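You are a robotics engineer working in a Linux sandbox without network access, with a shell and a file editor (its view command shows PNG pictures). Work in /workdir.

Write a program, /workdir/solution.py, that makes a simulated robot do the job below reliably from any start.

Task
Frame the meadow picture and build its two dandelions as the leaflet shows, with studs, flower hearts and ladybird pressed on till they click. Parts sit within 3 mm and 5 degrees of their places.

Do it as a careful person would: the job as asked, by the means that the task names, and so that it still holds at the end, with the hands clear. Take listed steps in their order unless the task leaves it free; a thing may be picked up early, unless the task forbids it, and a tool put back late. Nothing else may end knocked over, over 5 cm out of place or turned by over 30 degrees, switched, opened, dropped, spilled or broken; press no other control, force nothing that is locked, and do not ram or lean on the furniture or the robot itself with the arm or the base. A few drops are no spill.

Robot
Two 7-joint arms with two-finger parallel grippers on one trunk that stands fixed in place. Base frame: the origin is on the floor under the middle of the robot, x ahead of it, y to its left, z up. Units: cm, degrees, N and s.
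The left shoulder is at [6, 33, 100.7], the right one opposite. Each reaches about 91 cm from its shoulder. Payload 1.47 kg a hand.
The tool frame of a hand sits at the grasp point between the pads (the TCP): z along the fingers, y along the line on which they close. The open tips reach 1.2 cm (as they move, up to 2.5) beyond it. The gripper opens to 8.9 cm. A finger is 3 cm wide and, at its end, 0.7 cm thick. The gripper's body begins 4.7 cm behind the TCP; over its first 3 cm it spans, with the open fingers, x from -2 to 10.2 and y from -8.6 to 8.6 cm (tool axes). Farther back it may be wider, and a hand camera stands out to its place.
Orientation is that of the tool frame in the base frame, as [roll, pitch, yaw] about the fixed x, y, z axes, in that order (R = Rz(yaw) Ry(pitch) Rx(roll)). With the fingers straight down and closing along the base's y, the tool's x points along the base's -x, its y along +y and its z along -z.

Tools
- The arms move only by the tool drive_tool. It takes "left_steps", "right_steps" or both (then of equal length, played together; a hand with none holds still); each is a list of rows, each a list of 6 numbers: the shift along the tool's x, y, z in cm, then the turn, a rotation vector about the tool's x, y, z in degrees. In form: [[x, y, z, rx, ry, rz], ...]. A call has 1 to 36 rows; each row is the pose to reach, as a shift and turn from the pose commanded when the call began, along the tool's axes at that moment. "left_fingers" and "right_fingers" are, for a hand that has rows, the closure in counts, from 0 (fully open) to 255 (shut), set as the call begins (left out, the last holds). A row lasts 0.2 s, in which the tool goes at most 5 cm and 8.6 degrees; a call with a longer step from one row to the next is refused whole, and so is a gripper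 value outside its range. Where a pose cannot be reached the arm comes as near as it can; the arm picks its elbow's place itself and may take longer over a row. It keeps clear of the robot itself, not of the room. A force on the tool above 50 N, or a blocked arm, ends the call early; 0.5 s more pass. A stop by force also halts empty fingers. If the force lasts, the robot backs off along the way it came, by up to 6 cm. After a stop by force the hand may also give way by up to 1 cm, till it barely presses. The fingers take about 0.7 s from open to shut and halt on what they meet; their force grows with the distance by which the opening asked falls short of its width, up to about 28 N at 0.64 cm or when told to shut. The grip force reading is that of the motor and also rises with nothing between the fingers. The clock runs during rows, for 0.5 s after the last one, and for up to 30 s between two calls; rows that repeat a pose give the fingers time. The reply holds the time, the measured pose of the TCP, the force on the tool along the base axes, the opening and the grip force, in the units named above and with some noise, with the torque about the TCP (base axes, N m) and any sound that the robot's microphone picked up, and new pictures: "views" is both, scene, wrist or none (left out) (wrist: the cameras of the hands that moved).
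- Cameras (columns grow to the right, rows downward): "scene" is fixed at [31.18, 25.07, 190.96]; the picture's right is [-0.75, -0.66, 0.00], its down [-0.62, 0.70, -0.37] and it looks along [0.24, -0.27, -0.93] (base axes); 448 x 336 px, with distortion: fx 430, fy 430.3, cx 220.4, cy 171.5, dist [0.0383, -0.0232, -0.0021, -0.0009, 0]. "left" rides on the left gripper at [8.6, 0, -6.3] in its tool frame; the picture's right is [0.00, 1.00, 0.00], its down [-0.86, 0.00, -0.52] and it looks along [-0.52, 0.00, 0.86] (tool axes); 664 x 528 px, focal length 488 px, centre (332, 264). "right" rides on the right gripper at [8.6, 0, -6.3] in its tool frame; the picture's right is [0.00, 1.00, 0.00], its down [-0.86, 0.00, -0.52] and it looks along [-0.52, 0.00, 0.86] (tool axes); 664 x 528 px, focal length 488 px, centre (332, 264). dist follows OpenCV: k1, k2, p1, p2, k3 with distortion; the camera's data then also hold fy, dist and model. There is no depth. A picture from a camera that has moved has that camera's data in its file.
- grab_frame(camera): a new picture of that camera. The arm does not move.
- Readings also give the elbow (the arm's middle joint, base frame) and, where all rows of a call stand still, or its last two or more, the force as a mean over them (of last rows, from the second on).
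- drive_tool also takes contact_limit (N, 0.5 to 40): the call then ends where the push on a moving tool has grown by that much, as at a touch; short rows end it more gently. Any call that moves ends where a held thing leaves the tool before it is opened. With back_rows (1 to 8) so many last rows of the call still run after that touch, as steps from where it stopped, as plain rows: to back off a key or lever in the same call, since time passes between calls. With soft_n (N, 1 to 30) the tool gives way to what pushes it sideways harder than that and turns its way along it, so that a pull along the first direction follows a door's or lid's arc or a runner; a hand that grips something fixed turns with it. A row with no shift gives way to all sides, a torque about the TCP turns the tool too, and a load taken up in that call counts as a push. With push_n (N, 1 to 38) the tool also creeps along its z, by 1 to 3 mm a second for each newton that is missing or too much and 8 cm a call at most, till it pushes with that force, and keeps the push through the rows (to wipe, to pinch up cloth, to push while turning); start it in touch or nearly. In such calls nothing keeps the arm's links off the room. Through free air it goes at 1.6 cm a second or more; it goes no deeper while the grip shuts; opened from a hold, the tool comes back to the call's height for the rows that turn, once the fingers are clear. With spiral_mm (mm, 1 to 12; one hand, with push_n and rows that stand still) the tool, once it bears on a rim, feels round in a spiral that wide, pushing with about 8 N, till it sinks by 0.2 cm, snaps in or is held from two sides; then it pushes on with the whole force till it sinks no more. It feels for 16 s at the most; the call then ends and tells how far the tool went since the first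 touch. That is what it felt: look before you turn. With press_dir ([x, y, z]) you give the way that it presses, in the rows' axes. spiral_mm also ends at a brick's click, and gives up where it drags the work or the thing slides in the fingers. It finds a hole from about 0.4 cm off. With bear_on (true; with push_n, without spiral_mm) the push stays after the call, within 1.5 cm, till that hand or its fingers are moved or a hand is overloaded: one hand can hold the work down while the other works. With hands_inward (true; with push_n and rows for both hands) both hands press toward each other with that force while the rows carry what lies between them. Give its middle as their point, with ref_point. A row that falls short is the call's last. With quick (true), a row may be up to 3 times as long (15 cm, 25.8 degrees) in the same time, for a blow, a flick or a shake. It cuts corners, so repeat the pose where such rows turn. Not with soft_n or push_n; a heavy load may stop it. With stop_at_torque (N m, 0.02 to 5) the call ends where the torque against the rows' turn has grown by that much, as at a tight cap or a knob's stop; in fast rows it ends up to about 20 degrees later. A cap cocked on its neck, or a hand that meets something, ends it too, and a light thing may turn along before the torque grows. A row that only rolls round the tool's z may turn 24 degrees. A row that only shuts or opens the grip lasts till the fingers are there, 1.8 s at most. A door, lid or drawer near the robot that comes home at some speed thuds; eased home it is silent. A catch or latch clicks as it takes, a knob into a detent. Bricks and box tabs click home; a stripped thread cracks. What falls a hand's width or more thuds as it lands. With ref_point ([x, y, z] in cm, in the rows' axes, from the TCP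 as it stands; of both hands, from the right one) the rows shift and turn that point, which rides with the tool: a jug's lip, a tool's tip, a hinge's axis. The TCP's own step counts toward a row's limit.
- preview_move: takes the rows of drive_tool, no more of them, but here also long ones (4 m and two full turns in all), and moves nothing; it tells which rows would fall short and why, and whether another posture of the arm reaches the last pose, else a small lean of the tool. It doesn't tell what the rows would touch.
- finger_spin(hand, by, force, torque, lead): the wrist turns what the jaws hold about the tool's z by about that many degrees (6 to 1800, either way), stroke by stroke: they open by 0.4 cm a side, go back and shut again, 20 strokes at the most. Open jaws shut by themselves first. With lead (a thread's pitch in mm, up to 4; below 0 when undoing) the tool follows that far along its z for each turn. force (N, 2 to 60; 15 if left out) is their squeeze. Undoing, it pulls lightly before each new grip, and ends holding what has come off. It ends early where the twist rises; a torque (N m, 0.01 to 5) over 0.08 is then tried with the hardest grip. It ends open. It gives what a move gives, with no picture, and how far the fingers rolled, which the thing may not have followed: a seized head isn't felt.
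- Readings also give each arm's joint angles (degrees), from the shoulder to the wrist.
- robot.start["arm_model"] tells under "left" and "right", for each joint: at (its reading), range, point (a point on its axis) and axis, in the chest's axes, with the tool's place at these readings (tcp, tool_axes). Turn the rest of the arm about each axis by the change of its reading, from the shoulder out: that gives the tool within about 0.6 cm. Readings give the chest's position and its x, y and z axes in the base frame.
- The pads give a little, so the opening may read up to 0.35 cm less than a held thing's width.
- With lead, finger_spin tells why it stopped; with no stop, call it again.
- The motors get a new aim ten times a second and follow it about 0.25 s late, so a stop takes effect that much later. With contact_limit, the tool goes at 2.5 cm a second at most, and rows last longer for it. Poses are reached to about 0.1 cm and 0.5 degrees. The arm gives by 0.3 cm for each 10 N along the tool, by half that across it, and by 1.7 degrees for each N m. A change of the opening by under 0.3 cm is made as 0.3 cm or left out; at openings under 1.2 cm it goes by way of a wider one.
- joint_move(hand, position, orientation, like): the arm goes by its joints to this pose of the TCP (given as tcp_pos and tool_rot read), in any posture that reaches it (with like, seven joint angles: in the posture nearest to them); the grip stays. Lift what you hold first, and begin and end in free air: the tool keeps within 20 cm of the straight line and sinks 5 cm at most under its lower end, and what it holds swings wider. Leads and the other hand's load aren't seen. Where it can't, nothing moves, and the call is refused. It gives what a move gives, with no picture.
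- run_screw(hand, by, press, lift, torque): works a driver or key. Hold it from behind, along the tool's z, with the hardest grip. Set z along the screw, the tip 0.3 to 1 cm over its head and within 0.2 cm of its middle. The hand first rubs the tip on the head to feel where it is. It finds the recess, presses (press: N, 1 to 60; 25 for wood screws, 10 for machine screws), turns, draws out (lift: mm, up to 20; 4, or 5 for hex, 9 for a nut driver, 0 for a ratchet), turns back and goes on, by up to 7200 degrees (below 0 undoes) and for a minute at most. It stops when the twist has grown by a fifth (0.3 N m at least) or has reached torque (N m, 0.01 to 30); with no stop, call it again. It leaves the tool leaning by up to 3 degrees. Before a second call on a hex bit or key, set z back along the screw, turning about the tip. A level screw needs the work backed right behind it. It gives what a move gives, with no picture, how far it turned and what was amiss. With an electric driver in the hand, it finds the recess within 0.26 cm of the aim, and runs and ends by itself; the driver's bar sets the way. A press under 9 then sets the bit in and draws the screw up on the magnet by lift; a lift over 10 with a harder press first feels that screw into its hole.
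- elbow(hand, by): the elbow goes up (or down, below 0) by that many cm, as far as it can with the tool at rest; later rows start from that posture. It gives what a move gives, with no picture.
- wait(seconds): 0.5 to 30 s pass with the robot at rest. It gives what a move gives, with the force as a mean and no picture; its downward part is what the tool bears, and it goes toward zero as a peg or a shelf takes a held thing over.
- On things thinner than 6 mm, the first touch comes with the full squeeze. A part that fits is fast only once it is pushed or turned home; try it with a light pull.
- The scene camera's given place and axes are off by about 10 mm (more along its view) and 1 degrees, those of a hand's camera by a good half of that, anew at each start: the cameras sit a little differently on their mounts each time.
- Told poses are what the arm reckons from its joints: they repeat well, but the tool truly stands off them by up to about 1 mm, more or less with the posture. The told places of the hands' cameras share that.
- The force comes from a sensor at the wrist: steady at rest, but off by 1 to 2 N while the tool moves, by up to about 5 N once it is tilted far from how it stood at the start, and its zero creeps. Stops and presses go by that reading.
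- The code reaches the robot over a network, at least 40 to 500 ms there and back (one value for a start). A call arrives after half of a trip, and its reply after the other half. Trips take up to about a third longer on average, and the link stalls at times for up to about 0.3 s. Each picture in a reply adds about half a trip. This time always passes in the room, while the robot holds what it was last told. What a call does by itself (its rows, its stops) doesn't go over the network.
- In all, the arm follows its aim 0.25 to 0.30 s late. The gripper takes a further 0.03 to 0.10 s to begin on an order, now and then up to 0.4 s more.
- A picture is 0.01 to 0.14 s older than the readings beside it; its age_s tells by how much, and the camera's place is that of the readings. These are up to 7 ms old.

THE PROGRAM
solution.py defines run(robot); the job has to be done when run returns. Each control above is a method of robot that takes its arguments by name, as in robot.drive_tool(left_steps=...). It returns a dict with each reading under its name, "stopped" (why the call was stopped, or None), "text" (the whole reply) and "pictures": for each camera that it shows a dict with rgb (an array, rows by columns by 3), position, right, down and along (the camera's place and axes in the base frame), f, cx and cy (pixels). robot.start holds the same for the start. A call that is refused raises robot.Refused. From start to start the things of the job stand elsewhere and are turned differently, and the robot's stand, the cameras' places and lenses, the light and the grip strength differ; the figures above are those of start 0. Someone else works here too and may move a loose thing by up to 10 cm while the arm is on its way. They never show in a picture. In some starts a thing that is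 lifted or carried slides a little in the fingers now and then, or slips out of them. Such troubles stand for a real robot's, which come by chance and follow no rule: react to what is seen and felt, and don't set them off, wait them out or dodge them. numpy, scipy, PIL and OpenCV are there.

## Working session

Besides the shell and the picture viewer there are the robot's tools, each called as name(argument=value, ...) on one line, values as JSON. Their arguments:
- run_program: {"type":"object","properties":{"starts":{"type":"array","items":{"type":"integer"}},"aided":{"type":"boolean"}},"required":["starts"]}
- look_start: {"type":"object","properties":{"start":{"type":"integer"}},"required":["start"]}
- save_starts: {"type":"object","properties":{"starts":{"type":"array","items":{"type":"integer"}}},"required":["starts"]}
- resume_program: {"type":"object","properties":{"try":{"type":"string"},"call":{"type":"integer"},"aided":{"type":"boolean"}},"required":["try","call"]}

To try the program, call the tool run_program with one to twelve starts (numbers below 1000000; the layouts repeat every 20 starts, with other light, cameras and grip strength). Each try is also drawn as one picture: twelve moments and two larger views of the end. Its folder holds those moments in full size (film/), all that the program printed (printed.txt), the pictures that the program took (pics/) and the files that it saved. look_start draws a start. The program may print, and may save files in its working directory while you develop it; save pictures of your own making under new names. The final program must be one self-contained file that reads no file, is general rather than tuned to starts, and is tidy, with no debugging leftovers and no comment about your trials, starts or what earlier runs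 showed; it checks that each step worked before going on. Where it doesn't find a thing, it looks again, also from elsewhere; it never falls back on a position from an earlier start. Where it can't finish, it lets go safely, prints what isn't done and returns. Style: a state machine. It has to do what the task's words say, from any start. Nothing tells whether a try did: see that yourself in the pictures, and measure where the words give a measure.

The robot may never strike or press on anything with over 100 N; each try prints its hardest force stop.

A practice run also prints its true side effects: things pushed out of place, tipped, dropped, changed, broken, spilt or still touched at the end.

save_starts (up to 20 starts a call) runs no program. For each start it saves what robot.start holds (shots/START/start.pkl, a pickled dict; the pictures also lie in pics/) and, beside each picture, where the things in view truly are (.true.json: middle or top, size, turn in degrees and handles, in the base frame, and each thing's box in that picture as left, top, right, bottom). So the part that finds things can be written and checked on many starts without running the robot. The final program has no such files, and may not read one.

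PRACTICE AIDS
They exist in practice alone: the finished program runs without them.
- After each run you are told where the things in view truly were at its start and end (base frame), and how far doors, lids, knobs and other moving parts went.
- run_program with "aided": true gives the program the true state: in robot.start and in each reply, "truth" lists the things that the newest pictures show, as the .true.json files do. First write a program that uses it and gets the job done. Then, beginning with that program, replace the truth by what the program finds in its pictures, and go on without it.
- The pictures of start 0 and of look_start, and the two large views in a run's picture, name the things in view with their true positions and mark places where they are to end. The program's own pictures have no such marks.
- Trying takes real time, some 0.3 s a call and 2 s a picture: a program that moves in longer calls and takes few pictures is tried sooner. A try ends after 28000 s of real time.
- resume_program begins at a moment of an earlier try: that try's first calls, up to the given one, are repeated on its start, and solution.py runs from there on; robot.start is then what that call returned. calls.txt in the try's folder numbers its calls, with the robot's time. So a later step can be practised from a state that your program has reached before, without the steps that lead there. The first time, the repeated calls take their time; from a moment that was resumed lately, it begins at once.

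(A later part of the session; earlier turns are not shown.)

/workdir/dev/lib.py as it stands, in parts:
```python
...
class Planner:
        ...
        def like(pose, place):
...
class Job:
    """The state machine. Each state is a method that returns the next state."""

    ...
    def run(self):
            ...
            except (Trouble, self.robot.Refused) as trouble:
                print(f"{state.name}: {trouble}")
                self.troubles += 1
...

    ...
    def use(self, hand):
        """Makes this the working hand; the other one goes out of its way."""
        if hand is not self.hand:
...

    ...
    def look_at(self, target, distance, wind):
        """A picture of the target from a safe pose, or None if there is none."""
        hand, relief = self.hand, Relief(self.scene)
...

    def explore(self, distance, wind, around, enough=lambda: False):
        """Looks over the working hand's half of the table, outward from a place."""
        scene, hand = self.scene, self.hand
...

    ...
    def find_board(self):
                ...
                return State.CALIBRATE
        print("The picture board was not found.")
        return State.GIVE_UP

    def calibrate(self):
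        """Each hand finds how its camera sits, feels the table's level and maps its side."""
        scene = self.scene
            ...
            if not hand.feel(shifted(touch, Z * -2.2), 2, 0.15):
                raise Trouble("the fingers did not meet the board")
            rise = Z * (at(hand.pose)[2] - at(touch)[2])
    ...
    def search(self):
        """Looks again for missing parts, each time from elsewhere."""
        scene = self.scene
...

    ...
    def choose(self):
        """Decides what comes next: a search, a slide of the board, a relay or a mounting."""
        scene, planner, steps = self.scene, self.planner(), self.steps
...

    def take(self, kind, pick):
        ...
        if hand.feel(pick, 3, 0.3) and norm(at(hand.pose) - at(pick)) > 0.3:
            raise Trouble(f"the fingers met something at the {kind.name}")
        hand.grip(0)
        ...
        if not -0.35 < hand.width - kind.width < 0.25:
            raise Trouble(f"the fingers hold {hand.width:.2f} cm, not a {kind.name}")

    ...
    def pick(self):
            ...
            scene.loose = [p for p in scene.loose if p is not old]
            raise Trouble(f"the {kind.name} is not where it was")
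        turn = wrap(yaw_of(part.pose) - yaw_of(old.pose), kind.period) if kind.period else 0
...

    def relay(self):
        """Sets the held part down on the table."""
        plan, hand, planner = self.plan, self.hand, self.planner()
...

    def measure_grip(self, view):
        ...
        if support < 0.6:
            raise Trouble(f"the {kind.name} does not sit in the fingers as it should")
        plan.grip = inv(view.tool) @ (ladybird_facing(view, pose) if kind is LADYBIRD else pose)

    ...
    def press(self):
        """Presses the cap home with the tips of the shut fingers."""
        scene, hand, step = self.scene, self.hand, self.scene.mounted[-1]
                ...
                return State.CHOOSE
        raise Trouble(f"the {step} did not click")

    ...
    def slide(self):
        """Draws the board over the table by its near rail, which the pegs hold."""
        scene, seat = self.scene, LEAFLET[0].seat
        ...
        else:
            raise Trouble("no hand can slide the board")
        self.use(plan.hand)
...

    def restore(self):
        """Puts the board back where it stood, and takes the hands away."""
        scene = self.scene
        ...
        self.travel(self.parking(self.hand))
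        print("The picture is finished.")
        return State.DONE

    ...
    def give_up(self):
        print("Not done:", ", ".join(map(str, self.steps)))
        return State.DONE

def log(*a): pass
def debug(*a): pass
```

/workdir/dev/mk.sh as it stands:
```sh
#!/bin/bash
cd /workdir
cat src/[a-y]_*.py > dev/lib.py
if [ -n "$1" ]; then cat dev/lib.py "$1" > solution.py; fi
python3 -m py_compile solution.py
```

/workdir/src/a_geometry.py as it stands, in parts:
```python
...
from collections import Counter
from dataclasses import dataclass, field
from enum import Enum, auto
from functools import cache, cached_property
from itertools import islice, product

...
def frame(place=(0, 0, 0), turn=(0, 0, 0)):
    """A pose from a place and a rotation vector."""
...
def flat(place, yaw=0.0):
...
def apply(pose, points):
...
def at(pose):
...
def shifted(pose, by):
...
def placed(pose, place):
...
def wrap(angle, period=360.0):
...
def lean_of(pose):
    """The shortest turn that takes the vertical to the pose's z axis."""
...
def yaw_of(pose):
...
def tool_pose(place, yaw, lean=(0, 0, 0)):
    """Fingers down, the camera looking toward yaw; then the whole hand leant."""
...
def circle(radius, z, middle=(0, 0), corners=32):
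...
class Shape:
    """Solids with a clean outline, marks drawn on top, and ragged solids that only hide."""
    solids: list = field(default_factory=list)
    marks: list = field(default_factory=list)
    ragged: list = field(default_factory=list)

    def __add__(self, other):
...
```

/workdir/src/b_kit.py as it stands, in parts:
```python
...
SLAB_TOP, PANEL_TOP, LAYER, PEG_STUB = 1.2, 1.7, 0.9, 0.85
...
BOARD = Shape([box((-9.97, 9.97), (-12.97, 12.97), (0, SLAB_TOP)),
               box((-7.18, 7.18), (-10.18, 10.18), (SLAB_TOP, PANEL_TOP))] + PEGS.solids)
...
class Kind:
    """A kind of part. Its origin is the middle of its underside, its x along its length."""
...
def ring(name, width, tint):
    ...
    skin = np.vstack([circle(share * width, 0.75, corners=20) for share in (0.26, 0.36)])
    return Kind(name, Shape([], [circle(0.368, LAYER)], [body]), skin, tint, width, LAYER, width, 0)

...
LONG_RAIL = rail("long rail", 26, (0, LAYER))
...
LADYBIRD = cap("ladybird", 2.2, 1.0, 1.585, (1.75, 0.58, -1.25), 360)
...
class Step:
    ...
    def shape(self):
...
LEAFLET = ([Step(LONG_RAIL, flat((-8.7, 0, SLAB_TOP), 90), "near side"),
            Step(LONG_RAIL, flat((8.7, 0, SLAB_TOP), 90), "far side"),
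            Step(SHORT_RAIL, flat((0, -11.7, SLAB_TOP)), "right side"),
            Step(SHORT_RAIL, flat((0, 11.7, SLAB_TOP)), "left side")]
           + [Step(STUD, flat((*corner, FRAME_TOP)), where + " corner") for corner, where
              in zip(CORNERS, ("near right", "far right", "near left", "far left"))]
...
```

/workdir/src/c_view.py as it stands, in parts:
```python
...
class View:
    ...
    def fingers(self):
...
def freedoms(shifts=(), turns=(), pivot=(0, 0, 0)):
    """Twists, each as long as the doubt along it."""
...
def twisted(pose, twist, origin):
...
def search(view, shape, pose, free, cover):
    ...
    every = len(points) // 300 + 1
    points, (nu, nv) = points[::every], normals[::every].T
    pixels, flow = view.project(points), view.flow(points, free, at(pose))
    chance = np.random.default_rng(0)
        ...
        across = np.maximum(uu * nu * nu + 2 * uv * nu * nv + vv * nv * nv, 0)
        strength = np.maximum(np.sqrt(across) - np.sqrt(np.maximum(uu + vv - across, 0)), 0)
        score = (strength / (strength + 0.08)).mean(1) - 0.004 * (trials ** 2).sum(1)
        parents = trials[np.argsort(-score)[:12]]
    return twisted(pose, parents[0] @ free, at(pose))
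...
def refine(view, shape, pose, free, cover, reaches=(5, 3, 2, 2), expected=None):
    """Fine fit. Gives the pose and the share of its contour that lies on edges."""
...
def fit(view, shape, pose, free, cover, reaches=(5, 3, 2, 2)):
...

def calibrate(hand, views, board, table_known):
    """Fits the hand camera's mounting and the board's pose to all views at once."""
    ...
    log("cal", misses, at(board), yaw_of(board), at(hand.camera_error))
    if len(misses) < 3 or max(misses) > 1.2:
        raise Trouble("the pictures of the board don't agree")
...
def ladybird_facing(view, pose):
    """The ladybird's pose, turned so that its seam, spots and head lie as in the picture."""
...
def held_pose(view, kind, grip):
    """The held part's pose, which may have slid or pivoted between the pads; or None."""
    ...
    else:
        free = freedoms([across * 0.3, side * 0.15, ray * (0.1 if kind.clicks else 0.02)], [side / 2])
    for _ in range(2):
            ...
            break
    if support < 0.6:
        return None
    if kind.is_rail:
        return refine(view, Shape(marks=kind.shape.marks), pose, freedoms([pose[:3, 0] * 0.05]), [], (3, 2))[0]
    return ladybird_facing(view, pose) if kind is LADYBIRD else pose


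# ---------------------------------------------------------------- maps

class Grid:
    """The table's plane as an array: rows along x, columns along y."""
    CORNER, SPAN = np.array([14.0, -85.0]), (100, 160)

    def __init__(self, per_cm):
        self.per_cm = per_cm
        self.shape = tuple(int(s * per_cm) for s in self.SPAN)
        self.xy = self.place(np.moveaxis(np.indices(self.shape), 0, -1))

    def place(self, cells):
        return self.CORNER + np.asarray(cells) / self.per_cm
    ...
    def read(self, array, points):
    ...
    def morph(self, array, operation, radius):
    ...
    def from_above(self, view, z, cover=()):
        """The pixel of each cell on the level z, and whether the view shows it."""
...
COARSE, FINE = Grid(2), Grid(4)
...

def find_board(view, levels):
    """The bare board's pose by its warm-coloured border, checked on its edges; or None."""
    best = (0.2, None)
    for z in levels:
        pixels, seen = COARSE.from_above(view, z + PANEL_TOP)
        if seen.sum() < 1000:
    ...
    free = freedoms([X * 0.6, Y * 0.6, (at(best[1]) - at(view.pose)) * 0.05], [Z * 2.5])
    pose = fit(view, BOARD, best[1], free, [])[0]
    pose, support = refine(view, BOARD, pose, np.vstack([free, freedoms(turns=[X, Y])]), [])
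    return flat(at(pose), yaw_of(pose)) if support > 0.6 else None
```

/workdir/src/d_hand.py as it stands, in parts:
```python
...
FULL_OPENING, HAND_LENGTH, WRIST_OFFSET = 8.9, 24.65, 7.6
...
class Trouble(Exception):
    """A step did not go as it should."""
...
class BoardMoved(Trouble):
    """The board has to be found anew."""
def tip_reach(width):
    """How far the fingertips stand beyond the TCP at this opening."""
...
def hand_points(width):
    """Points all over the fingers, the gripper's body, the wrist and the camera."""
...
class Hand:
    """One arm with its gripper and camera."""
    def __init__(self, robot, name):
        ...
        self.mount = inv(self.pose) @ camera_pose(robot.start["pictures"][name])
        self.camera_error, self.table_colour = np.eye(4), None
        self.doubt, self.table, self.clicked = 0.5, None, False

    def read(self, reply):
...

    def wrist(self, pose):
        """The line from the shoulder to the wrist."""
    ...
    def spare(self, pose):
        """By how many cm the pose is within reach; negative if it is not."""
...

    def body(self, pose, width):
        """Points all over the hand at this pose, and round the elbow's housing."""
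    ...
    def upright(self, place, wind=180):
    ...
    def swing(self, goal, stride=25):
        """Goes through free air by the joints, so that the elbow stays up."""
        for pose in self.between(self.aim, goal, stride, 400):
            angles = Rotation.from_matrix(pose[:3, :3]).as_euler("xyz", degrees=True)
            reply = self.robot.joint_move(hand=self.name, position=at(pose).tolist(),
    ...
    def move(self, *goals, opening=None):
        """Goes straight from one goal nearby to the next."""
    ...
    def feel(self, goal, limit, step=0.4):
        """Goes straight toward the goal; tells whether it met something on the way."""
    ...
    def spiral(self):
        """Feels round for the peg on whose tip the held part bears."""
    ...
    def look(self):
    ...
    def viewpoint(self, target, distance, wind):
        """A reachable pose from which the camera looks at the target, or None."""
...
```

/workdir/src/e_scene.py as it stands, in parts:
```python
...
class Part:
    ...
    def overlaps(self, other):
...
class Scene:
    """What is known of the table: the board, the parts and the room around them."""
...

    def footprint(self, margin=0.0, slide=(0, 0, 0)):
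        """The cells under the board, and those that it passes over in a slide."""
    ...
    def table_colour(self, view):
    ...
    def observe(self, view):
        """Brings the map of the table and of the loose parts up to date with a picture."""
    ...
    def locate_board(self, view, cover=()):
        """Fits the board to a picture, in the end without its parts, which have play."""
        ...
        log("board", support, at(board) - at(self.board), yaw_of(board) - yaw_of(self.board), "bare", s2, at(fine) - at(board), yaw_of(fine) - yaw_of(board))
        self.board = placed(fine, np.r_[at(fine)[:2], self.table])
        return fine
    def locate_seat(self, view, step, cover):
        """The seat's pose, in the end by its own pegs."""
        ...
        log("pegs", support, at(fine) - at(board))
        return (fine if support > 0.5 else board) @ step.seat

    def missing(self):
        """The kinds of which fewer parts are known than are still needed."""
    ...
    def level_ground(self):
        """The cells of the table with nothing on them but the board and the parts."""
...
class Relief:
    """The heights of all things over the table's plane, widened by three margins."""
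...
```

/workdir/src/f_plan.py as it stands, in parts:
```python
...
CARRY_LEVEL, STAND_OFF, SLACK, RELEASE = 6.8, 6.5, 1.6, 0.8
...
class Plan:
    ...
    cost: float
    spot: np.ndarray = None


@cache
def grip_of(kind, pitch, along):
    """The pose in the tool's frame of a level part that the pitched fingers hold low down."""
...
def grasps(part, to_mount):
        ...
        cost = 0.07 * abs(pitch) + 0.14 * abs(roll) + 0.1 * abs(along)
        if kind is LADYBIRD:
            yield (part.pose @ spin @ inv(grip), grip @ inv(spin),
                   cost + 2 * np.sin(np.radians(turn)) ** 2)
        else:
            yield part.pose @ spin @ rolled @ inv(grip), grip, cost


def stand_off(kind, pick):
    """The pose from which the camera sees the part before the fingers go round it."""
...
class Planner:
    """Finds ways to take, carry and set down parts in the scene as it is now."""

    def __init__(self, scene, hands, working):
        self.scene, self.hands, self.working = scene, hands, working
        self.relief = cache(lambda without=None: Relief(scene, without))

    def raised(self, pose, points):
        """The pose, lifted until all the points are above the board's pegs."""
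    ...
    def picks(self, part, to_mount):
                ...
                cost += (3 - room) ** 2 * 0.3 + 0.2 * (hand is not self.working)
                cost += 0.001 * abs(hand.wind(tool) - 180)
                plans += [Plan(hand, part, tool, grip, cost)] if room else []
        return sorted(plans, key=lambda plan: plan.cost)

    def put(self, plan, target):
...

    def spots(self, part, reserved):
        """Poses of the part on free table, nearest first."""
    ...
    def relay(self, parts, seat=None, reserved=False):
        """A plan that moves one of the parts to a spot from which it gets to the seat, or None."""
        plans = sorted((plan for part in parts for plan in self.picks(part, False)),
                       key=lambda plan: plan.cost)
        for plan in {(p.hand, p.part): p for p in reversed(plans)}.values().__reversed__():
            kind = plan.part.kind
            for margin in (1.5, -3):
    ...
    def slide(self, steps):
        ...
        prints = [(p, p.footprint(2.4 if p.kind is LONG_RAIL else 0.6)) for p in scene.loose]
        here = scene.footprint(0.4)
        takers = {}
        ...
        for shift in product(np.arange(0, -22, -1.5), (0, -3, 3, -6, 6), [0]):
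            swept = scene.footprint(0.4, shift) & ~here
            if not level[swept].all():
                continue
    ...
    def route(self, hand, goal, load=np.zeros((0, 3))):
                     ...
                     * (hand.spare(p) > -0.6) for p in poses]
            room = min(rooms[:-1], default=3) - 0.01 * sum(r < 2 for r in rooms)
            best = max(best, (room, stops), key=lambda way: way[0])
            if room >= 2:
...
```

View /workdir/v/s1.png

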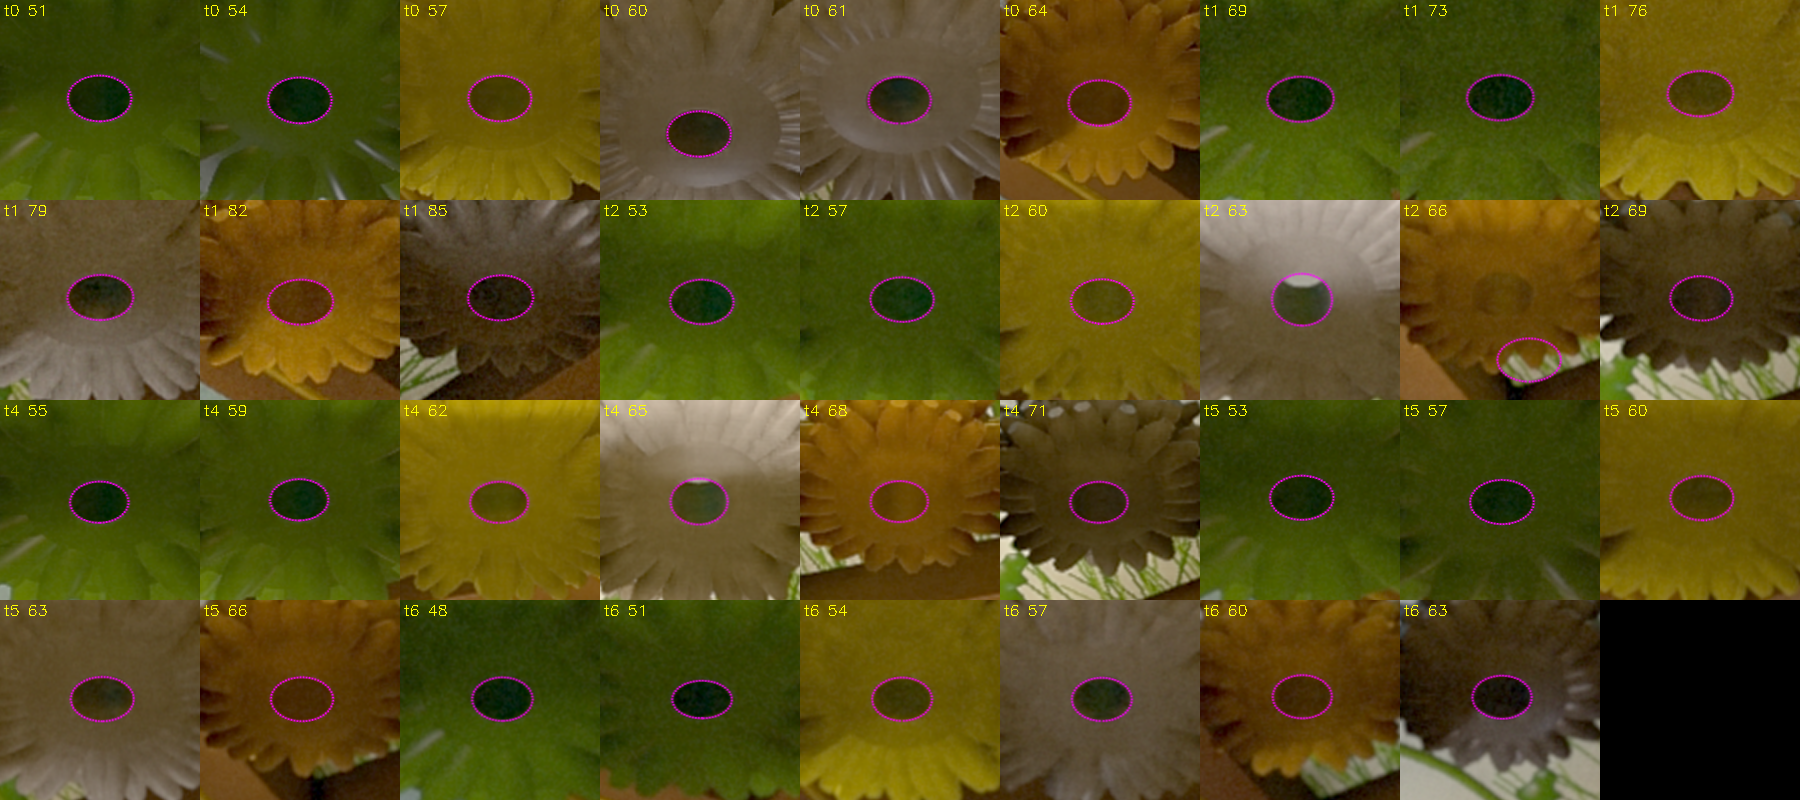

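```bash
cd /workdir && cat > dev/ed.py <<'E'
def sub(f,*pairs):
    s=open(f).read()
    for a,b in pairs:
        assert s.count(a)==1,(f,a,s.count(a))
        s=s.replace(a,b)
    open(f,'w').write(s)
def between(f,a,b,new):
    s=open(f).read(); i=s.index(a); j=s.index(b,i+1) if b else len(s)
    open(f,'w').write(s[:i]+new+s[j:])
E
python3 - <<'E'
import sys; sys.path.insert(0,'dev')
from ed import *
sub('src/a_geometry.py',
('''    """Solids with a clean outline, marks drawn on top, and ragged solids that only hide."""
    solids: list = field(default_factory=list)
    marks: list = field(default_factory=list)
    ragged: list = field(default_factory=list)
''','''    """What a thing looks like."""
    solids: list = field(default_factory=list)    # bodies with a clean outline
    marks: list = field(default_factory=list)     # lines on their upper side
    ragged: list = field(default_factory=list)    # bodies that only hide
    blanks: list = field(default_factory=list)    # points at which it shows no edge
'''))
sub('src/b_kit.py',
('''    return Kind(name, Shape([], [circle(0.368, LAYER)], [body]), skin, tint, width, LAYER, width, 0)''',
'''    shape = Shape([], [circle(0.368, LAYER)], [body], list(circle(0.75, LAYER, corners=16)))
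    return Kind(name, shape, skin, tint, width, LAYER, width, 0)'''))
sub('src/c_view.py',
('''    points, (nu, nv) = points[::every], normals[::every].T
''','''    blanks = apply(pose, np.reshape(shape.blanks, (-1, 3)))
    points = np.vstack([points[::every], blanks])
    nu, nv = np.vstack([normals[::every], np.zeros((len(blanks), 2))]).T
    edge = np.hypot(nu, nv) > 0
    weights = np.where(edge, 1 / edge.sum(), -0.7 / max(len(blanks), 1))
'''),
('''        strength = np.maximum(np.sqrt(across) - np.sqrt(np.maximum(uu + vv - across, 0)), 0)
        score = (strength / (strength + 0.08)).mean(1) - 0.004 * (trials ** 2).sum(1)
''','''        along = np.sqrt(np.maximum(uu + vv - across, 0))
        strength = np.where(edge, np.maximum(np.sqrt(across) - along, 0), along)
        score = strength / (strength + 0.08) @ weights - 0.004 * (trials ** 2).sum(1)
'''),
('''free = freedoms([across * 0.3, side * 0.15, ray * (0.1 if kind.clicks else 0.02)], [side / 2])''',
'''free = freedoms([across * 0.3, side * 0.06, ray * (0.1 if kind.clicks else 0.02)], [side / 2])'''))
E
dev/mk.sh; python3 dev/t24.py 022; python3 dev/t17.py 022_start0 022_start2 022_start5 2>&1 | cut -c1-150
```

```text
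022_start0 7 miss long rail [52.5 -1.8] d 43 0.77 1.00 0.27
022_start0 8 FALSE yellow heart [50.6 20.5] [0.89 0.63 0.88] is yellow wide ring
022_start0 67 miss grey small ring [74.1 27.1] d 18 1.00 1.00 0.26
022_start0 68 FALSE grey small ring [74.2 26.9] [1.   1.   0.98] is []
022_start0 69 miss grey small ring [74.2 26.9] d 18 1.00 1.00 0.17
022_start0 70 FALSE grey small ring [74.2 27. ] [1.   1.   0.97] is []
022_start0 71 miss grey small ring [74.2 27. ] d 18 1.00 1.00 0.18
022_start0 72 FALSE grey small ring [74.1 27. ] [1.   1.   0.95] is []
022_start0 73 miss grey small ring [74.1 27. ] d 18 1.00 1.00 0.18
022_start0 74 FALSE grey small ring [74.2 27. ] [1.   1.   0.98] is []
022_start0 75 miss grey small ring [74.2 27. ] d 18 1.00 1.00 0.18
022_start0 76 FALSE grey small ring [74.2 26.9] [1.   1.   0.99] is []
022_start0 77 miss grey small ring [74.2 26.9] d 18 1.00 1.00 0.19
n 66
022_start2 7 miss long rail [61.5 -3. ] d 45 0.93 1.00 0.17
022_start2 18 miss white wide ring [80.3 28.5] d 57 0.92 1.00 0.57
022_start2 42 FALSE stud [ 70.4 -37.2] [1.   1.   0.76] is []
022_start2 42 miss stud [ 63.1 -31.4] d 19 0.29 0.00 0.00
022_start2 46 miss ladybird [ 77.2 -40.2] d 18 0.97 0.22 0.40
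n 71
022_start5 8 close [('short rail', 1.88), ('long rail', 1.55)]
022_start5 10 close [('short rail', 1.97), ('long rail', 1.65)]
022_start5 30 miss ladybird [ 70. -26.] d 21 0.87 0.79 0.28
022_start5 52 FALSE stud [46.1 28.3] [0.68 0.94 0.5 ] is orange small ring
022_start5 68 miss grey small ring [58.3 34.5] d 18 1.00 1.00 0.18
022_start5 69 FALSE grey small ring [58.2 34.5] [1.   1.   0.98] is []
022_start5 70 miss grey small ring [58.2 34.5] d 18 1.00 1.00 0.17
022_start5 71 FALSE grey small ring [58.2 34.5] [0.88 1.   0.98] is []
022_start5 72 miss grey small ring [58.2 34.5] d 18 1.00 1.00 0.17
022_start5 73 FALSE grey small ring [58.2 34.5] [1.   1.   0.95] is []
022_start5 74 miss grey small ring [58.2 34.5] d 18 1.00 1.00 0.19
022_start5 75 FALSE grey small ring [58.3 34.5] [1.   1.   0.99] is []
022_start5 76 miss grey small ring [58.3 34.5] d 18 1.00 1.00 0.18
022_start5 77 FALSE grey small ring [58.3 34.6] [0.73 1.   0.98] is []
022_start5 78 miss grey small ring [58.3 34.5] d 18 1.00 1.00 0.16
n 90
```

View /workdir/v/s1.png

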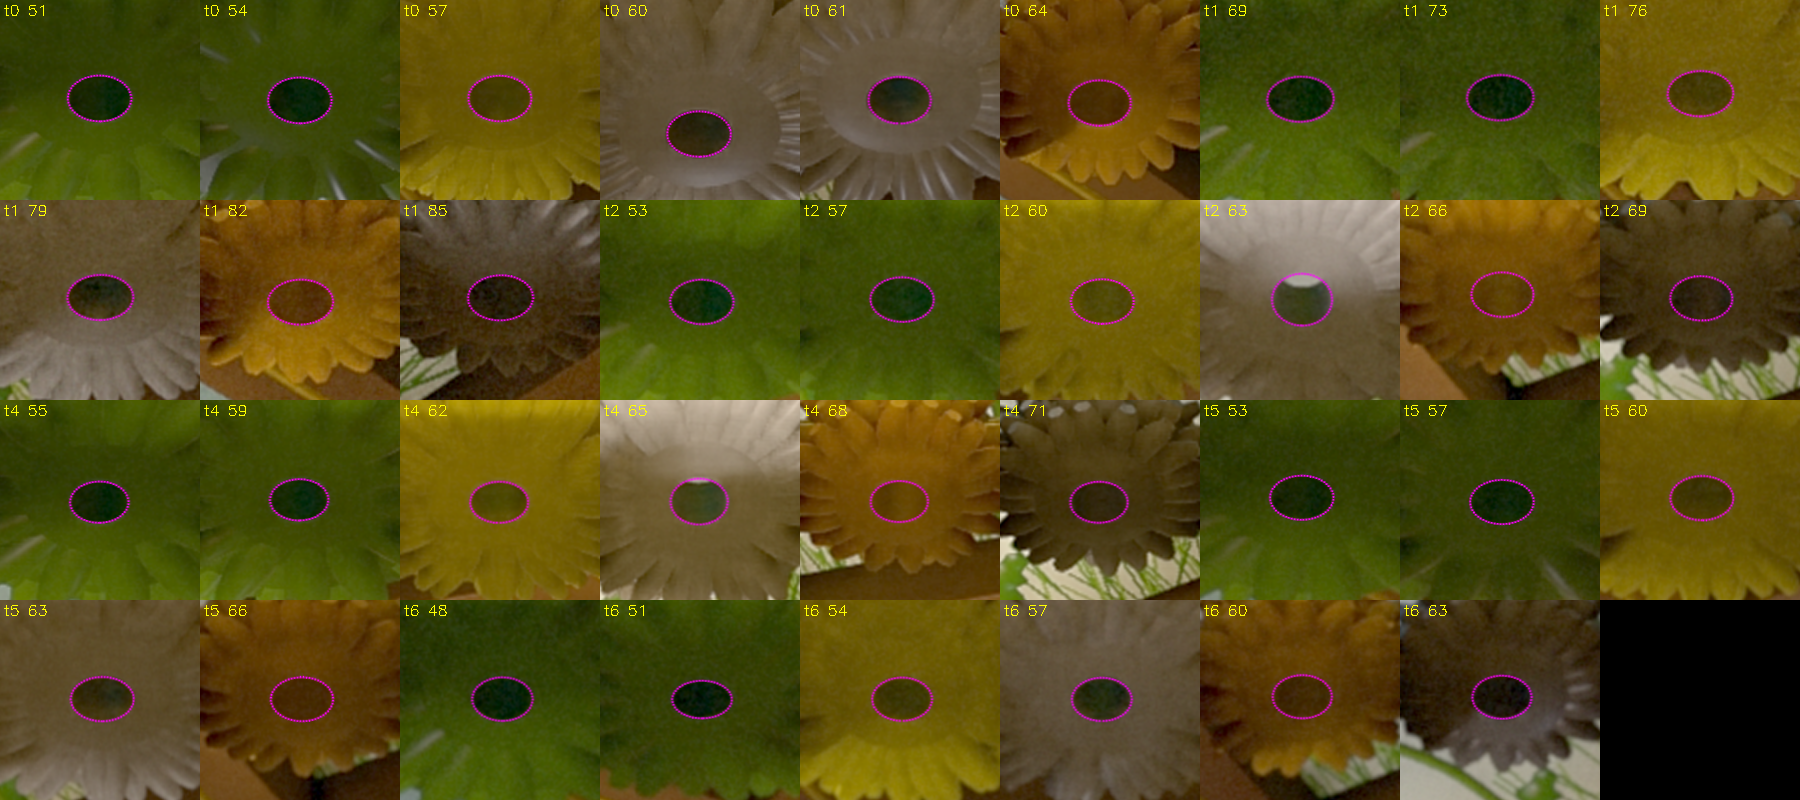

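```bash
cd /workdir && cat > src/g_job.py <<'E'


# ---------------------------------------------------------------- the job

class State(Enum):
    FIND_BOARD = auto()
    CALIBRATE = auto()
    SEARCH = auto()
    CHOOSE = auto()
    SLIDE = auto()
    PICK = auto()
    RELAY = auto()
    ALIGN = auto()
    INSERT = auto()
    CHECK = auto()
    RETAKE = auto()
    PRESS = auto()
    RESTORE = auto()
    RECOVER = auto()
    SET_ASIDE = auto()
    FIND_LOST = auto()
    REFIND_BOARD = auto()
    GIVE_UP = auto()
    DONE = auto()


PATIENCE = 70    # states that one step of the leaflet may take
SEARCHES = ((48, 330), (46, 250), (32, 150), (40, 30), (26, 90))    # distance, right hand's wind
BOARD_VIEWS = ((0, 0, 40, 330), (-7, 0, 36, 255), (-3, -7, 42, 180), (0, 7, 34, 90))


class Job:
    """The state machine. Each state is a method that returns the next state."""

    def __init__(self, robot):
        self.robot = robot
        self.hands = [Hand(robot, "right"), Hand(robot, "left")]
        self.hand = self.hands[0]
        self.scene = self.plan = self.seat = self.destination = self.trouble = None
        self.holding = self.calibrated = self.unpressed = False
        self.effort = self.searches = self.slides = 0
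        self.failures, self.faults = [], []

    def run(self):
        state = State.FIND_BOARD
        while state is not State.DONE:
            self.effort += 1
            try:
                state = self.give_up() if self.effort > PATIENCE else getattr(self, state.name.lower())()
            except (Trouble, ValueError, self.robot.Refused) as trouble:
                print(f"{state.name}: {trouble}")
                self.trouble, state = trouble, State.RECOVER

    @property
    def steps(self):
        return LEAFLET[len(self.scene.mounted):] if self.scene else LEAFLET

    def planner(self):
        return Planner(self.scene, self.hands, self.hand, self.failures)

    def next_step(self):
        self.effort = self.searches = self.slides = 0
        self.failures = []
        return State.CHOOSE

    # ---- moving about

    def use(self, hand):
        """Makes this the working hand; the other one goes out of its way."""
        if hand is not self.hand:
            self.travel(self.hand.parking)
            self.hand = hand
        if hand.table:
            self.scene.board = shifted(self.scene.board, Z * (hand.table - self.scene.table))

    def travel(self, goal):
        hand, load = self.hand, np.zeros((0, 3))
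        if self.holding:
            load = apply(self.plan.grip, self.plan.part.kind.shape.points)
        (start, *stops), stride = self.planner().route(hand, goal, load)
        if norm(at(start) - at(hand.aim)) > 0.5:
            hand.move(start)
        for stop in stops:
            hand.swing(stop, stride)
        if norm(at(goal) - at(stops[-1])) > 0.1:
            hand.move(goal)

    def look_at(self, target, distance, wind):
        """A picture of the target from a safe pose, or None if there is none."""
        hand, relief = self.hand, Relief(self.scene)
        for other in sorted(range(30, 331, 30), key=lambda w: abs(w - wind)):
            pose = hand.viewpoint(target, distance, other)
            if pose is not None and relief.room(hand.body(pose, hand.width)) == 3:
                self.travel(pose)
                return hand.look()
        return None

    def explore(self, distance, wind, around, enough=lambda: False):
        """Looks over the working hand's half of the table, outward from a place."""
        scene, hand = self.scene, self.hand
        offset = FINE.xy - at(scene.home)[:2]
        todo = (hand.side * offset[..., 1] > -2) & (np.abs(offset) < (30, 52)).all(-1)
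        hand.grip(FULL_OPENING)
        while not enough():
            table = FINE.morph(scene.level_ground(), cv2.MORPH_DILATE, 1.5)
            places = FINE.xy[FINE.morph(todo & table, cv2.MORPH_OPEN, 1.5)]
            if not len(places):
                return
            nearest = places[norm(places - around[:2], axis=1).argmin()]
            target = places[norm(places - nearest, axis=1) < 0.45 * distance].mean(0)
            todo &= np.minimum(norm(FINE.xy - target, axis=2), norm(FINE.xy - nearest, axis=2)) > 5
            view = self.look_at(np.r_[target, scene.table], distance, hand.mirrored(wind))
            if view:
                scene.observe(view)
                seen = FINE.morph(FINE.from_above(view, scene.table)[1], cv2.MORPH_ERODE, 3)
                todo &= ~seen | (norm(FINE.xy - at(view.pose)[:2], axis=2) > 0.95 * distance)

    def take(self, kind, pick):
        """Goes round a part from above it and shuts the fingers on it."""
        hand = self.hand
        hand.move(pick @ frame(-2.6 * Z))
        if hand.feel(pick, 3, 0.3) and norm(at(hand.pose) - at(pick)) > 0.3:
            raise Trouble(f"the fingers met something at the {kind.name}")
        hand.grip(0)
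        log("width", hand.width)
        if not hand.holds(kind):
            raise Trouble(f"the fingers hold {hand.width:.2f} cm, not a {kind.name}")

    def lift(self):
        self.hand.move(self.planner().raised(self.hand.aim, hand_points(0)))

    def let_go(self):
        self.hand.grip(self.hand.width + RELEASE)
        self.holding = False
        self.lift()

    # ---- getting to know the place

    def find_board(self):
        """Looks for the board from one place after another."""
        self.scene = None
        for hand in sorted(self.hands, key=lambda h: h is not self.hand):
            hand.forget_camera()
            if at(hand.pose)[2] < 100:
                hand.move(shifted(hand.aim, Z * 6), opening=FULL_OPENING)
        hand = self.hand = self.hands[0]
        self.hands[1].swing(self.hands[1].parking)
        for x, y, wind in ((62, -5, 330), (62, 15, 300), (72, -15, 300), (52, 0, 240)):
            hand.swing(hand.viewpoint(np.array([x, y, 76]), 50, wind))
            board = spot_board(hand.look(), BOARD, np.arange(64, 85, 2.5), [])
            if board is not None:
                self.scene = Scene(board)
                return State.CALIBRATE
        print("The picture board was not found.")
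        return State.GIVE_UP

    def touch_board(self, board, views):
        """How much higher the board is felt to be than seen; adds two close pictures of it."""
        hand = self.hand
        touch = tool_pose(apply(board, (-8.7, 7 * hand.side, SLAB_TOP + tip_reach(0))),
                          yaw_of(board) - 90 * hand.side)
        hand.swing(hand.first_in_reach(shifted(touch, (3, 0, 14)), shifted(touch, Z * 14)))
        views.append(hand.look())
        hand.move(shifted(touch, Z * 6), opening=0)
        if not hand.feel(shifted(touch, Z * -2.2), 2, 0.15):
            raise Trouble("the fingers did not meet the board")
        rise = Z * (at(hand.pose)[2] - at(touch)[2])
        hand.move(shifted(touch, Z * 12))
        hand.grip(FULL_OPENING)
        places = (apply(board, (-6, 4 * hand.side, 16)), at(hand.aim))
        hand.swing(hand.first_in_reach(*(tool_pose(p, yaw_of(board) + 90 * hand.side) for p in places)))
        views.append(hand.look())
        return rise

    def calibrate(self):
        """Each hand finds how its camera sits, feels the table's level and maps its side."""
        scene = self.scene
        for hand in self.hands:
            self.use(hand)
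            views = []
            for x, y, distance, wind in BOARD_VIEWS:
                target = at(scene.board) + (x, y * hand.side, 0)
                hand.swing(hand.viewpoint(target, distance, hand.mirrored(wind)))
                views.append(hand.look())
            board = fit_camera(hand, views, scene.board, False)
            rise = self.touch_board(board, views)
            hand.camera_error = inv(views[0].told) @ shifted(views[0].pose, rise)
            scene.board = scene.home = fit_camera(hand, views, shifted(board, rise), True)
            hand.doubt, hand.table, hand.table_colour = 0, scene.table, scene.table_colour(views[0])
            for view in views[:len(BOARD_VIEWS)]:
                scene.observe(view)
            self.explore(*SEARCHES[0], at(scene.board))
        self.calibrated = True
        return State.SEARCH if scene.missing() else State.CHOOSE

    def search(self):
        """Looks again for missing parts, each time from elsewhere."""
        scene, around = self.scene, at(self.hand.pose)
        self.searches += 1
        for hand in sorted(self.hands, key=lambda h: h is not self.hand):
            if scene.missing():
                self.use(hand)
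                self.explore(*SEARCHES[self.searches % len(SEARCHES)], around,
                             lambda: not scene.missing())
        return State.SEARCH if scene.missing() and self.searches < 3 else State.CHOOSE

    # ---- one part

    def choose(self):
        """Decides what comes next: a search, a slide of the board, a relay or a mounting."""
        scene, planner, steps = self.scene, self.planner(), self.steps
        if not steps:
            return State.RESTORE
        if steps[0].kind in scene.missing() and self.searches < len(SEARCHES):
            return State.SEARCH
        parts = [part for part in scene.loose if part.kind is steps[0].kind]
        if not parts:
            print(f"No {steps[0].kind.name} was found.")
            return State.GIVE_UP
        seat, plan = scene.board @ steps[0].seat, None
        if scene.mounted and self.slides < 3:
            shift, blockers = planner.slide(steps)
            if blockers:
                plan = planner.relay(blockers, reserved=scene.footprint(2, shift))
            elif shift.any():
                self.destination = shifted(scene.board, shift)
                return State.SLIDE
        self.plan = plan or planner.direct(parts, seat) or planner.relay(parts, seat)
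        if self.plan:
            return State.PICK
        print(f"No way was found to bring a {steps[0].kind.name} to its seat.")
        return State.SEARCH if self.searches < 2 else State.GIVE_UP

    def pick(self):
        """Measures the part from close by and grips it."""
        scene, plan, old, kind = self.scene, self.plan, self.plan.part, self.plan.part.kind
        self.use(plan.hand)
        self.hand.grip(kind.width + SLACK)
        self.travel(stand_off(kind, plan.pick))
        view = self.hand.look()
        scene.observe(view)
        part = min((p for p in scene.loose if p.view is view and p.kind is kind),
                   key=lambda p: norm(at(p.pose) - at(old.pose)), default=None)
        if part is None or not part.overlaps(old):
            scene.loose = [p for p in scene.loose if p is not old]
            raise Trouble(f"the {kind.name} is not where it was")
        turn = wrap(yaw_of(part.pose) - yaw_of(old.pose), kind.period) if kind.period else 0
        shift = at(part.pose) - at(old.pose)
        pick = twisted(plan.pick, np.r_[shift, Z * turn], at(old.pose))
        if (abs(turn) > 20 or norm(shift) > 1.5 or self.hand.spare(pick) < -0.5
                or not Relief(scene, part).room(self.hand.body(pick, kind.width + SLACK))):
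            return State.CHOOSE
        self.take(kind, pick)
        self.holding, plan.part, plan.pick = True, part, pick
        scene.ground |= part.footprint(0.4)
        scene.loose.remove(part)
        return State.ALIGN if plan.spot is None else State.RELAY

    def measure_grip(self, view):
        """Fits the held part to the picture; tells whether it was found between the fingers."""
        if not self.hand.holds(self.plan.part.kind):
            raise Trouble(f"the {self.plan.part.kind.name} is no longer held")
        pose = held_pose(view, self.plan.part.kind, self.plan.grip)
        if pose is not None:
            self.plan.grip = inv(view.tool) @ pose
        return pose is not None

    def relay(self):
        """Sets the held part down on the table."""
        plan, hand, planner = self.plan, self.hand, self.planner()
        way = planner.put(plan, plan.spot)
        if way is None:
            return State.SET_ASIDE
        self.travel(planner.raised(way[1], at(plan.grip)[None]))
        self.measure_grip(hand.look())
        put = flat(at(plan.spot), yaw_of(hand.pose @ plan.grip)) @ inv(plan.grip)
        hand.move(placed(put, at(hand.aim)))
        if not hand.feel(shifted(put, Z * -1), 2.5, 0.2):
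            raise Trouble(f"the {plan.part.kind.name} did not meet the table")
        pose = hand.pose @ plan.grip
        plan.part.pose = flat(np.r_[at(pose)[:2], self.scene.table], yaw_of(pose))
        self.scene.loose.append(plan.part)
        self.let_go()
        return State.CHOOSE

    def align(self):
        """Measures the held part and its peg in one picture."""
        scene, plan, hand, step = self.scene, self.plan, self.hand, self.steps[0]
        kind, planner = step.kind, self.planner()
        way = planner.put(plan, scene.board @ step.seat)
        if way is None or plan.tries > 3:
            return State.SET_ASIDE
        plan.tries += 1
        self.travel(planner.hover(hand, kind, way[1], plan.grip))
        view = hand.look()
        if not self.measure_grip(view):
            raise Trouble(f"the {kind.name} does not sit in the fingers as it should")
        held = view.tool @ plan.grip
        seat = scene.locate_seat(view, step, kind.shape.cover(held, 0.1))
        debug(view, [(kind.shape, held), (scene.assembly, seat @ inv(step.seat))], kind.shape.cover(held, -0.01))
        turn = wrap(yaw_of(seat) - yaw_of(held), kind.period) if kind.period else 0
        if abs(turn) > 20 or norm(lean_of(held)) > 10:
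            return State.ALIGN
        self.seat = flat(at(seat), yaw_of(held) + turn)
        if kind.is_rail:
            hole = min(apply(self.seat, kind.holes), key=lambda h: norm(h - at(view.pose)))
            self.seat = twisted(self.seat, np.r_[0, 0, 0, Z * (0, 0, 0.5, -0.5)[plan.tries - 1]], hole)
        return State.INSERT

    def gaps(self):
        """How far each hole of the held part stands above its place."""
        kind = self.plan.part.kind
        if kind.shape.solids:
            self.measure_grip(self.hand.look())
        return (apply(self.hand.pose @ self.plan.grip, kind.holes) - apply(self.seat, kind.holes))[:, 2]

    def insert(self):
        """Lowers the part over its peg, and feels for the peg if it bears on the tip."""
        plan, hand, step = self.plan, self.hand, self.steps[0]
        seated = self.seat @ inv(plan.grip)
        above = shifted(seated, Z * (step.depth + 0.8))
        hand.move(placed(above, np.r_[at(above)[:2], at(hand.aim)[2]]), above)
        hand.clicked = False
        hand.feel(shifted(seated, Z * -0.4), 5, 0.15)
        log("touch", at(hand.pose) - at(seated))
        gaps = self.gaps()
        log("insert", gaps, step.depth, hand.clicked)
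        if gaps.min() > 0.42 and not hand.clicked:
            hand.spiral()
            gaps = self.gaps()
            log("spiral", gaps, at(hand.pose) - at(seated))
        if not hand.clicked and (gaps.min() > 0.5 or gaps.max() > 0.5 + 0.3 * step.depth):
            raise Trouble(f"the {step.kind.name} did not go onto its peg")
        plan.pick = hand.aim
        self.let_go()
        return State.CHECK

    def check(self):
        """Looks whether the part sits on its seat; a click is proof enough."""
        scene, hand, step = self.scene, self.hand, self.steps[0]
        view = None
        if step.kind.is_rail:
            view = self.look_at(at(self.seat), 32, hand.wind(hand.pose))
        sits = scene.shows_mounted(view or hand.look(), step)
        if not sits and not hand.clicked and not self.plan.retaken:
            return State.RETAKE
        scene.mounted.append(step)
        self.unpressed = step.kind.clicks and not hand.clicked
        return State.PRESS if self.unpressed else self.next_step()

    def retake(self):
        """Grips again a part that does not seem to sit well on its seat."""
        plan, kind = self.plan, self.plan.part.kind
        plan.retaken = True
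        self.travel(plan.pick @ frame(-STAND_OFF * Z))
        self.take(kind, plan.pick)
        self.holding = True
        return State.ALIGN

    def press(self):
        """Presses the cap home with the tips of the shut fingers."""
        scene, plan, hand, step = self.scene, self.plan, self.hand, self.scene.mounted[-1]
        plan.presses += 1
        if plan.presses > 1:
            self.travel(plan.pick @ frame(-STAND_OFF * Z))
            scene.locate_board(hand.look())
        top = apply(scene.board @ step.seat, Z * step.kind.height)
        touch = placed(plan.pick, top - plan.pick[:3, 2] * tip_reach(0))
        hand.move(placed(touch, np.r_[at(touch)[:2], at(hand.aim)[2] + 0.5]), opening=0)
        hand.move(shifted(touch, Z * 1.2))
        for force in (20, 28, 36):
            hand.feel(shifted(touch, Z * -3), force, 0.15)
            log("press", force, hand.clicked, at(hand.pose) - at(touch))
            hand.move(shifted(touch, Z * 1.2))
            if hand.clicked:
                break
        if not hand.clicked and plan.presses < 2:
            return State.PRESS
        if not hand.clicked:
            self.faults.append(f"{step} did not click")
        self.unpressed = False
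        return self.next_step()

    # ---- the board

    def slide(self):
        """Draws the board over the table by its near rail, which the pegs hold."""
        scene, handle = self.scene, Part(LONG_RAIL, self.scene.board @ LEAFLET[0].seat)
        self.slides += 1
        way = self.destination @ inv(scene.board)
        plan = next((plan for plan in self.planner().picks(handle, False)
                     if plan.hand.spare(way @ plan.pick) > 0.5 and plan.pick[2, 2] < -0.999), None)
        if plan is None:
            raise Trouble("no hand can slide the board")
        hand, grip = plan.hand, inv(plan.pick) @ scene.board
        self.use(hand)
        hand.grip(LONG_RAIL.width + SLACK)
        self.travel(stand_off(LONG_RAIL, plan.pick))
        scene.locate_board(hand.look())
        self.take(LONG_RAIL, scene.board @ inv(grip))
        try:
            hand.feel(scene.on_table(self.destination) @ inv(grip), 12, 0.5)
        finally:
            scene.board = scene.on_table(hand.pose @ grip)
        self.let_go()
        scene.locate_board(hand.look())
        log("slid", at(scene.board) - at(self.destination), yaw_of(scene.board) - yaw_of(self.destination))
        return State.CHOOSE

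    def restore(self):
        """Puts the board back where it stood, and takes the hands away."""
        scene = self.scene
        if norm((at(scene.board) - at(scene.home))[:2]) > 0.6 and self.slides < 3:
            self.destination = scene.home
            return State.SLIDE
        self.travel(self.hand.parking)
        print("Not done: " + ", ".join(self.faults) if self.faults else "The picture is finished.")
        return State.DONE

    # ---- when things go wrong

    def recover(self):
        """Gets the hand clear, and goes on according to what it holds."""
        plan, hand = self.plan, self.hand
        if not self.calibrated:
            return State.FIND_BOARD
        if plan:
            self.failures.append((plan.hand, plan.hand.wind(plan.pick)))
        lost = self.holding and not hand.holds(plan.part.kind)
        if self.holding and not lost:
            self.lift()
        else:
            self.let_go()
        if lost:
            return State.FIND_LOST
        return State.REFIND_BOARD if isinstance(self.trouble, BoardMoved) else self.resumed()

    def resumed(self):
        if self.holding:
            return State.ALIGN if self.plan.spot is None else State.RELAY
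        return State.PRESS if self.unpressed else State.CHOOSE

    def set_aside(self):
        """Finds a spot for the held part, so that it can be taken anew."""
        plan, planner = self.plan, self.planner()
        plan.spot = next((spot for spot in planner.spots(plan.part) if planner.put(plan, spot)), None)
        return State.GIVE_UP if plan.spot is None else State.RELAY

    def find_lost(self):
        """Looks where a part that slipped out has come to lie."""
        hand, scene = self.hand, self.scene
        log("LOST", at(hand.pose))
        below, wind = np.r_[at(hand.pose)[:2], scene.table], hand.wind(hand.pose)
        hand.grip(FULL_OPENING)
        for distance in (26, 44):
            view = self.look_at(below, distance, wind)
            if view:
                scene.observe(view)
            if self.plan.part.kind not in scene.missing():
                return State.CHOOSE
        return State.GIVE_UP

    def refind_board(self):
        """Looks for the board from afar; someone may have moved it."""
        scene, hand = self.scene, self.hand
        for wind in (330, 240, 150, 60):
            view = self.look_at(at(scene.board), 50, hand.mirrored(wind))
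            load = self.plan.part.kind.shape.cover(hand.pose @ self.plan.grip, 0.2) if self.holding else []
            board = view and spot_board(view, scene.assembly, [scene.table], load)
            if board is not None:
                moved = scene.on_table(board) @ inv(scene.board)
                if norm(at(moved @ scene.board) - at(scene.board)) > 1.5:
                    scene.home = shifted(scene.home, at(moved @ scene.board) - at(scene.board))
                scene.board = moved @ scene.board
                scene.locate_board(view, load)
                return self.resumed()
        return State.GIVE_UP

    def give_up(self):
        """Sets down what is held, takes the hand away and tells what is not done."""
        with suppress(Trouble, ValueError, self.robot.Refused):
            if self.holding and self.set_aside() is State.RELAY:
                self.relay()
        with suppress(Trouble, ValueError, self.robot.Refused):
            if self.holding:
                self.hand.feel(shifted(self.hand.aim, Z * -15), 2.5)
            if self.scene:
                self.let_go()
                self.travel(self.hand.parking)
        unpressed = [f"{self.scene.mounted[-1]} did not click"] if self.unpressed else []
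        print("Not done:", ", ".join(self.faults + unpressed + [str(step) for step in self.steps]))
        return State.DONE
E
python3 - <<'E'
import sys; sys.path.insert(0,'dev')
from ed import *
sub('src/a_geometry.py',('from dataclasses','from contextlib import suppress\nfrom dataclasses'))
sub('src/c_view.py',('def calibrate(hand','def fit_camera(hand'),
('''def find_board(view, levels):
    """The bare board's pose by its warm-coloured border, checked on its edges; or None."""''','''def spot_board(view, shape, levels, cover):
    """The board's pose by its warm-coloured border, checked on its edges; or None."""'''),
('COARSE.from_above(view, z + PANEL_TOP)','COARSE.from_above(view, z + PANEL_TOP, cover)'),
('''    pose = fit(view, BOARD, best[1], free, [])[0]
    pose, support = refine(view, BOARD, pose, np.vstack([free, freedoms(turns=[X, Y])]), [])''','''    pose = fit(view, shape, best[1], free, cover)[0]
    pose, support = refine(view, shape, pose, np.vstack([free, freedoms(turns=[X, Y])]), cover)'''),
('if len(misses) < 3 or max(misses) > 1.2:','if len(misses) < len(views) - 1 or max(misses) > 1.2:'))
sub('src/d_hand.py',
('''        self.camera_error, self.table_colour = np.eye(4), None
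        self.doubt, self.table, self.clicked = 0.5, None, False
''','''        self.parking = self.upright((44, 32 * self.side, 120), self.mirrored(90))
        self.clicked = False
        self.forget_camera()

    def forget_camera(self):
        self.camera_error, self.doubt = np.eye(4), 0.5
        self.table = self.table_colour = None
'''),
('''    def wrist(self, pose):''','''    def mirrored(self, wind):
        """This hand's counterpart of a wind of the right hand."""
        return wind if self.side < 0 else 360 - wind

    def holds(self, kind):
        return -0.35 < self.width - kind.width < 0.3

    def wrist(self, pose):'''),
('''    def body(self, pose, width):''','''    def first_in_reach(self, *poses):
        return next((pose for pose in poses if self.spare(pose) > 0), poses[-1])

    def body(self, pose, width):'''),
('''        for pose in self.between(self.aim, goal, stride, 400):
''','''        if goal is None:
            raise Trouble("the pose is out of reach")
        for pose in self.between(self.aim, goal, stride, 400):
'''))
sub('src/e_scene.py',
('''    def footprint(self, margin=0.0, slide=(0, 0, 0)):''','''    def on_table(self, pose):
        return flat(np.r_[at(pose)[:2], self.table], yaw_of(pose))

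    def footprint(self, margin=0.0, slide=(0, 0, 0)):'''),
('''self.board = placed(fine, np.r_[at(fine)[:2], self.table])''','''self.board = self.on_table(fine)'''),
('''        return (fine if support > 0.5 else board) @ step.seat
''','''        if support < 0.6:
            raise BoardMoved("the peg is not where it was")
        return fine @ step.seat

    def shows_mounted(self, view, step):
        """Whether the picture shows the step's part on its seat."""
        kind = step.kind
        with suppress(BoardMoved):
            self.locate_board(view, step.shape.cover(self.board, 0.3))
        seat, cover = self.board @ step.seat, self.cover(0.03)
        free = freedoms([X * 0.1, Y * 0.1, Z * (0.5 if kind.is_rail else 0.1)],
                        [seat[:3, 1] * 3, Z * 0.5] if kind.is_rail else [])
        pose, support = fit(view, kind.shape, seat, free, cover)
        miss = norm(apply(pose, kind.holes) - apply(seat, kind.holes), axis=1).max()
        turn = yaw_of(inv(seat) @ ladybird_facing(view, pose)) if kind is LADYBIRD else 0
        log("check", str(step), support, miss, turn)
        debug(view, [(kind.shape, pose), (self.assembly, self.board)], kind.shape.cover(pose))
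        return support > 0.5 and miss < (0.8 if kind.is_rail else 0.45) and abs(turn) < 3.5
'''))
sub('src/f_plan.py',
('''    spot: np.ndarray = None
''','''    spot: np.ndarray = None
    tries: int = 0
    presses: int = 0
    retaken: bool = False
'''),
('''        if kind is LADYBIRD:
            yield (part.pose @ spin @ inv(grip), grip @ inv(spin),
                   cost + 2 * np.sin(np.radians(turn)) ** 2)
        else:
            yield part.pose @ spin @ rolled @ inv(grip), grip, cost
''','''        if kind is not LADYBIRD:
            yield part.pose @ spin @ rolled @ inv(grip), grip, cost
        elif abs(wrap(turn, 180)) <= 30 or not to_mount:
            yield part.pose @ spin @ inv(grip), grip @ inv(spin), cost + 0.02 * abs(wrap(turn, 180))
'''),
('''    def __init__(self, scene, hands, working):
        self.scene, self.hands, self.working = scene, hands, working
''','''    def __init__(self, scene, hands, working, failures):
        self.scene, self.hands, self.working = scene, hands, working
        self.failures = failures    # hand and wind of the grips that led to trouble
'''),
('''                cost += 0.001 * abs(hand.wind(tool) - 180)
''','''                cost += 0.001 * abs(hand.wind(tool) - 180)
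                cost += 0.7 * sum(hand is other and abs(hand.wind(tool) - wind) < 25
                                  for other, wind in self.failures)
'''),
('def spots(self, part, reserved):','def spots(self, part, reserved=False):'),
('''        plans = sorted((plan for part in parts for plan in self.picks(part, False)),
                       key=lambda plan: plan.cost)
        for plan in {(p.hand, p.part): p for p in reversed(plans)}.values().__reversed__():
''','''        best = {}
        for plan in (plan for part in parts for plan in self.picks(part, False)):
            best.setdefault((plan.hand, plan.part), plan)
        for plan in sorted(best.values(), key=lambda plan: plan.cost):
'''),
('''            swept = scene.footprint(0.4, shift) & ~here
''','''            swept = scene.footprint(0.6, shift) & ~here
'''),
('here = scene.footprint(0.4)','here = scene.footprint(0.6)'),
('''            room = min(rooms[:-1], default=3) - 0.01 * sum(r < 2 for r in rooms)
''','''            leaving = len(list(takewhile(lambda room: room == 0, rooms[:4])))
            room = min(rooms[leaving:-1], default=3) - 0.01 * sum(r < 2 for r in rooms)
'''))
sub('src/a_geometry.py',('import islice, product','import islice, product, takewhile'))
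E
grep -n "side \* 90\|90 \* " src/d_hand.py; python3 -c "
# old parking wind: 180+90*side -> right 90, left 270
print(180-90,180+90)"
```

```text
90 270
```

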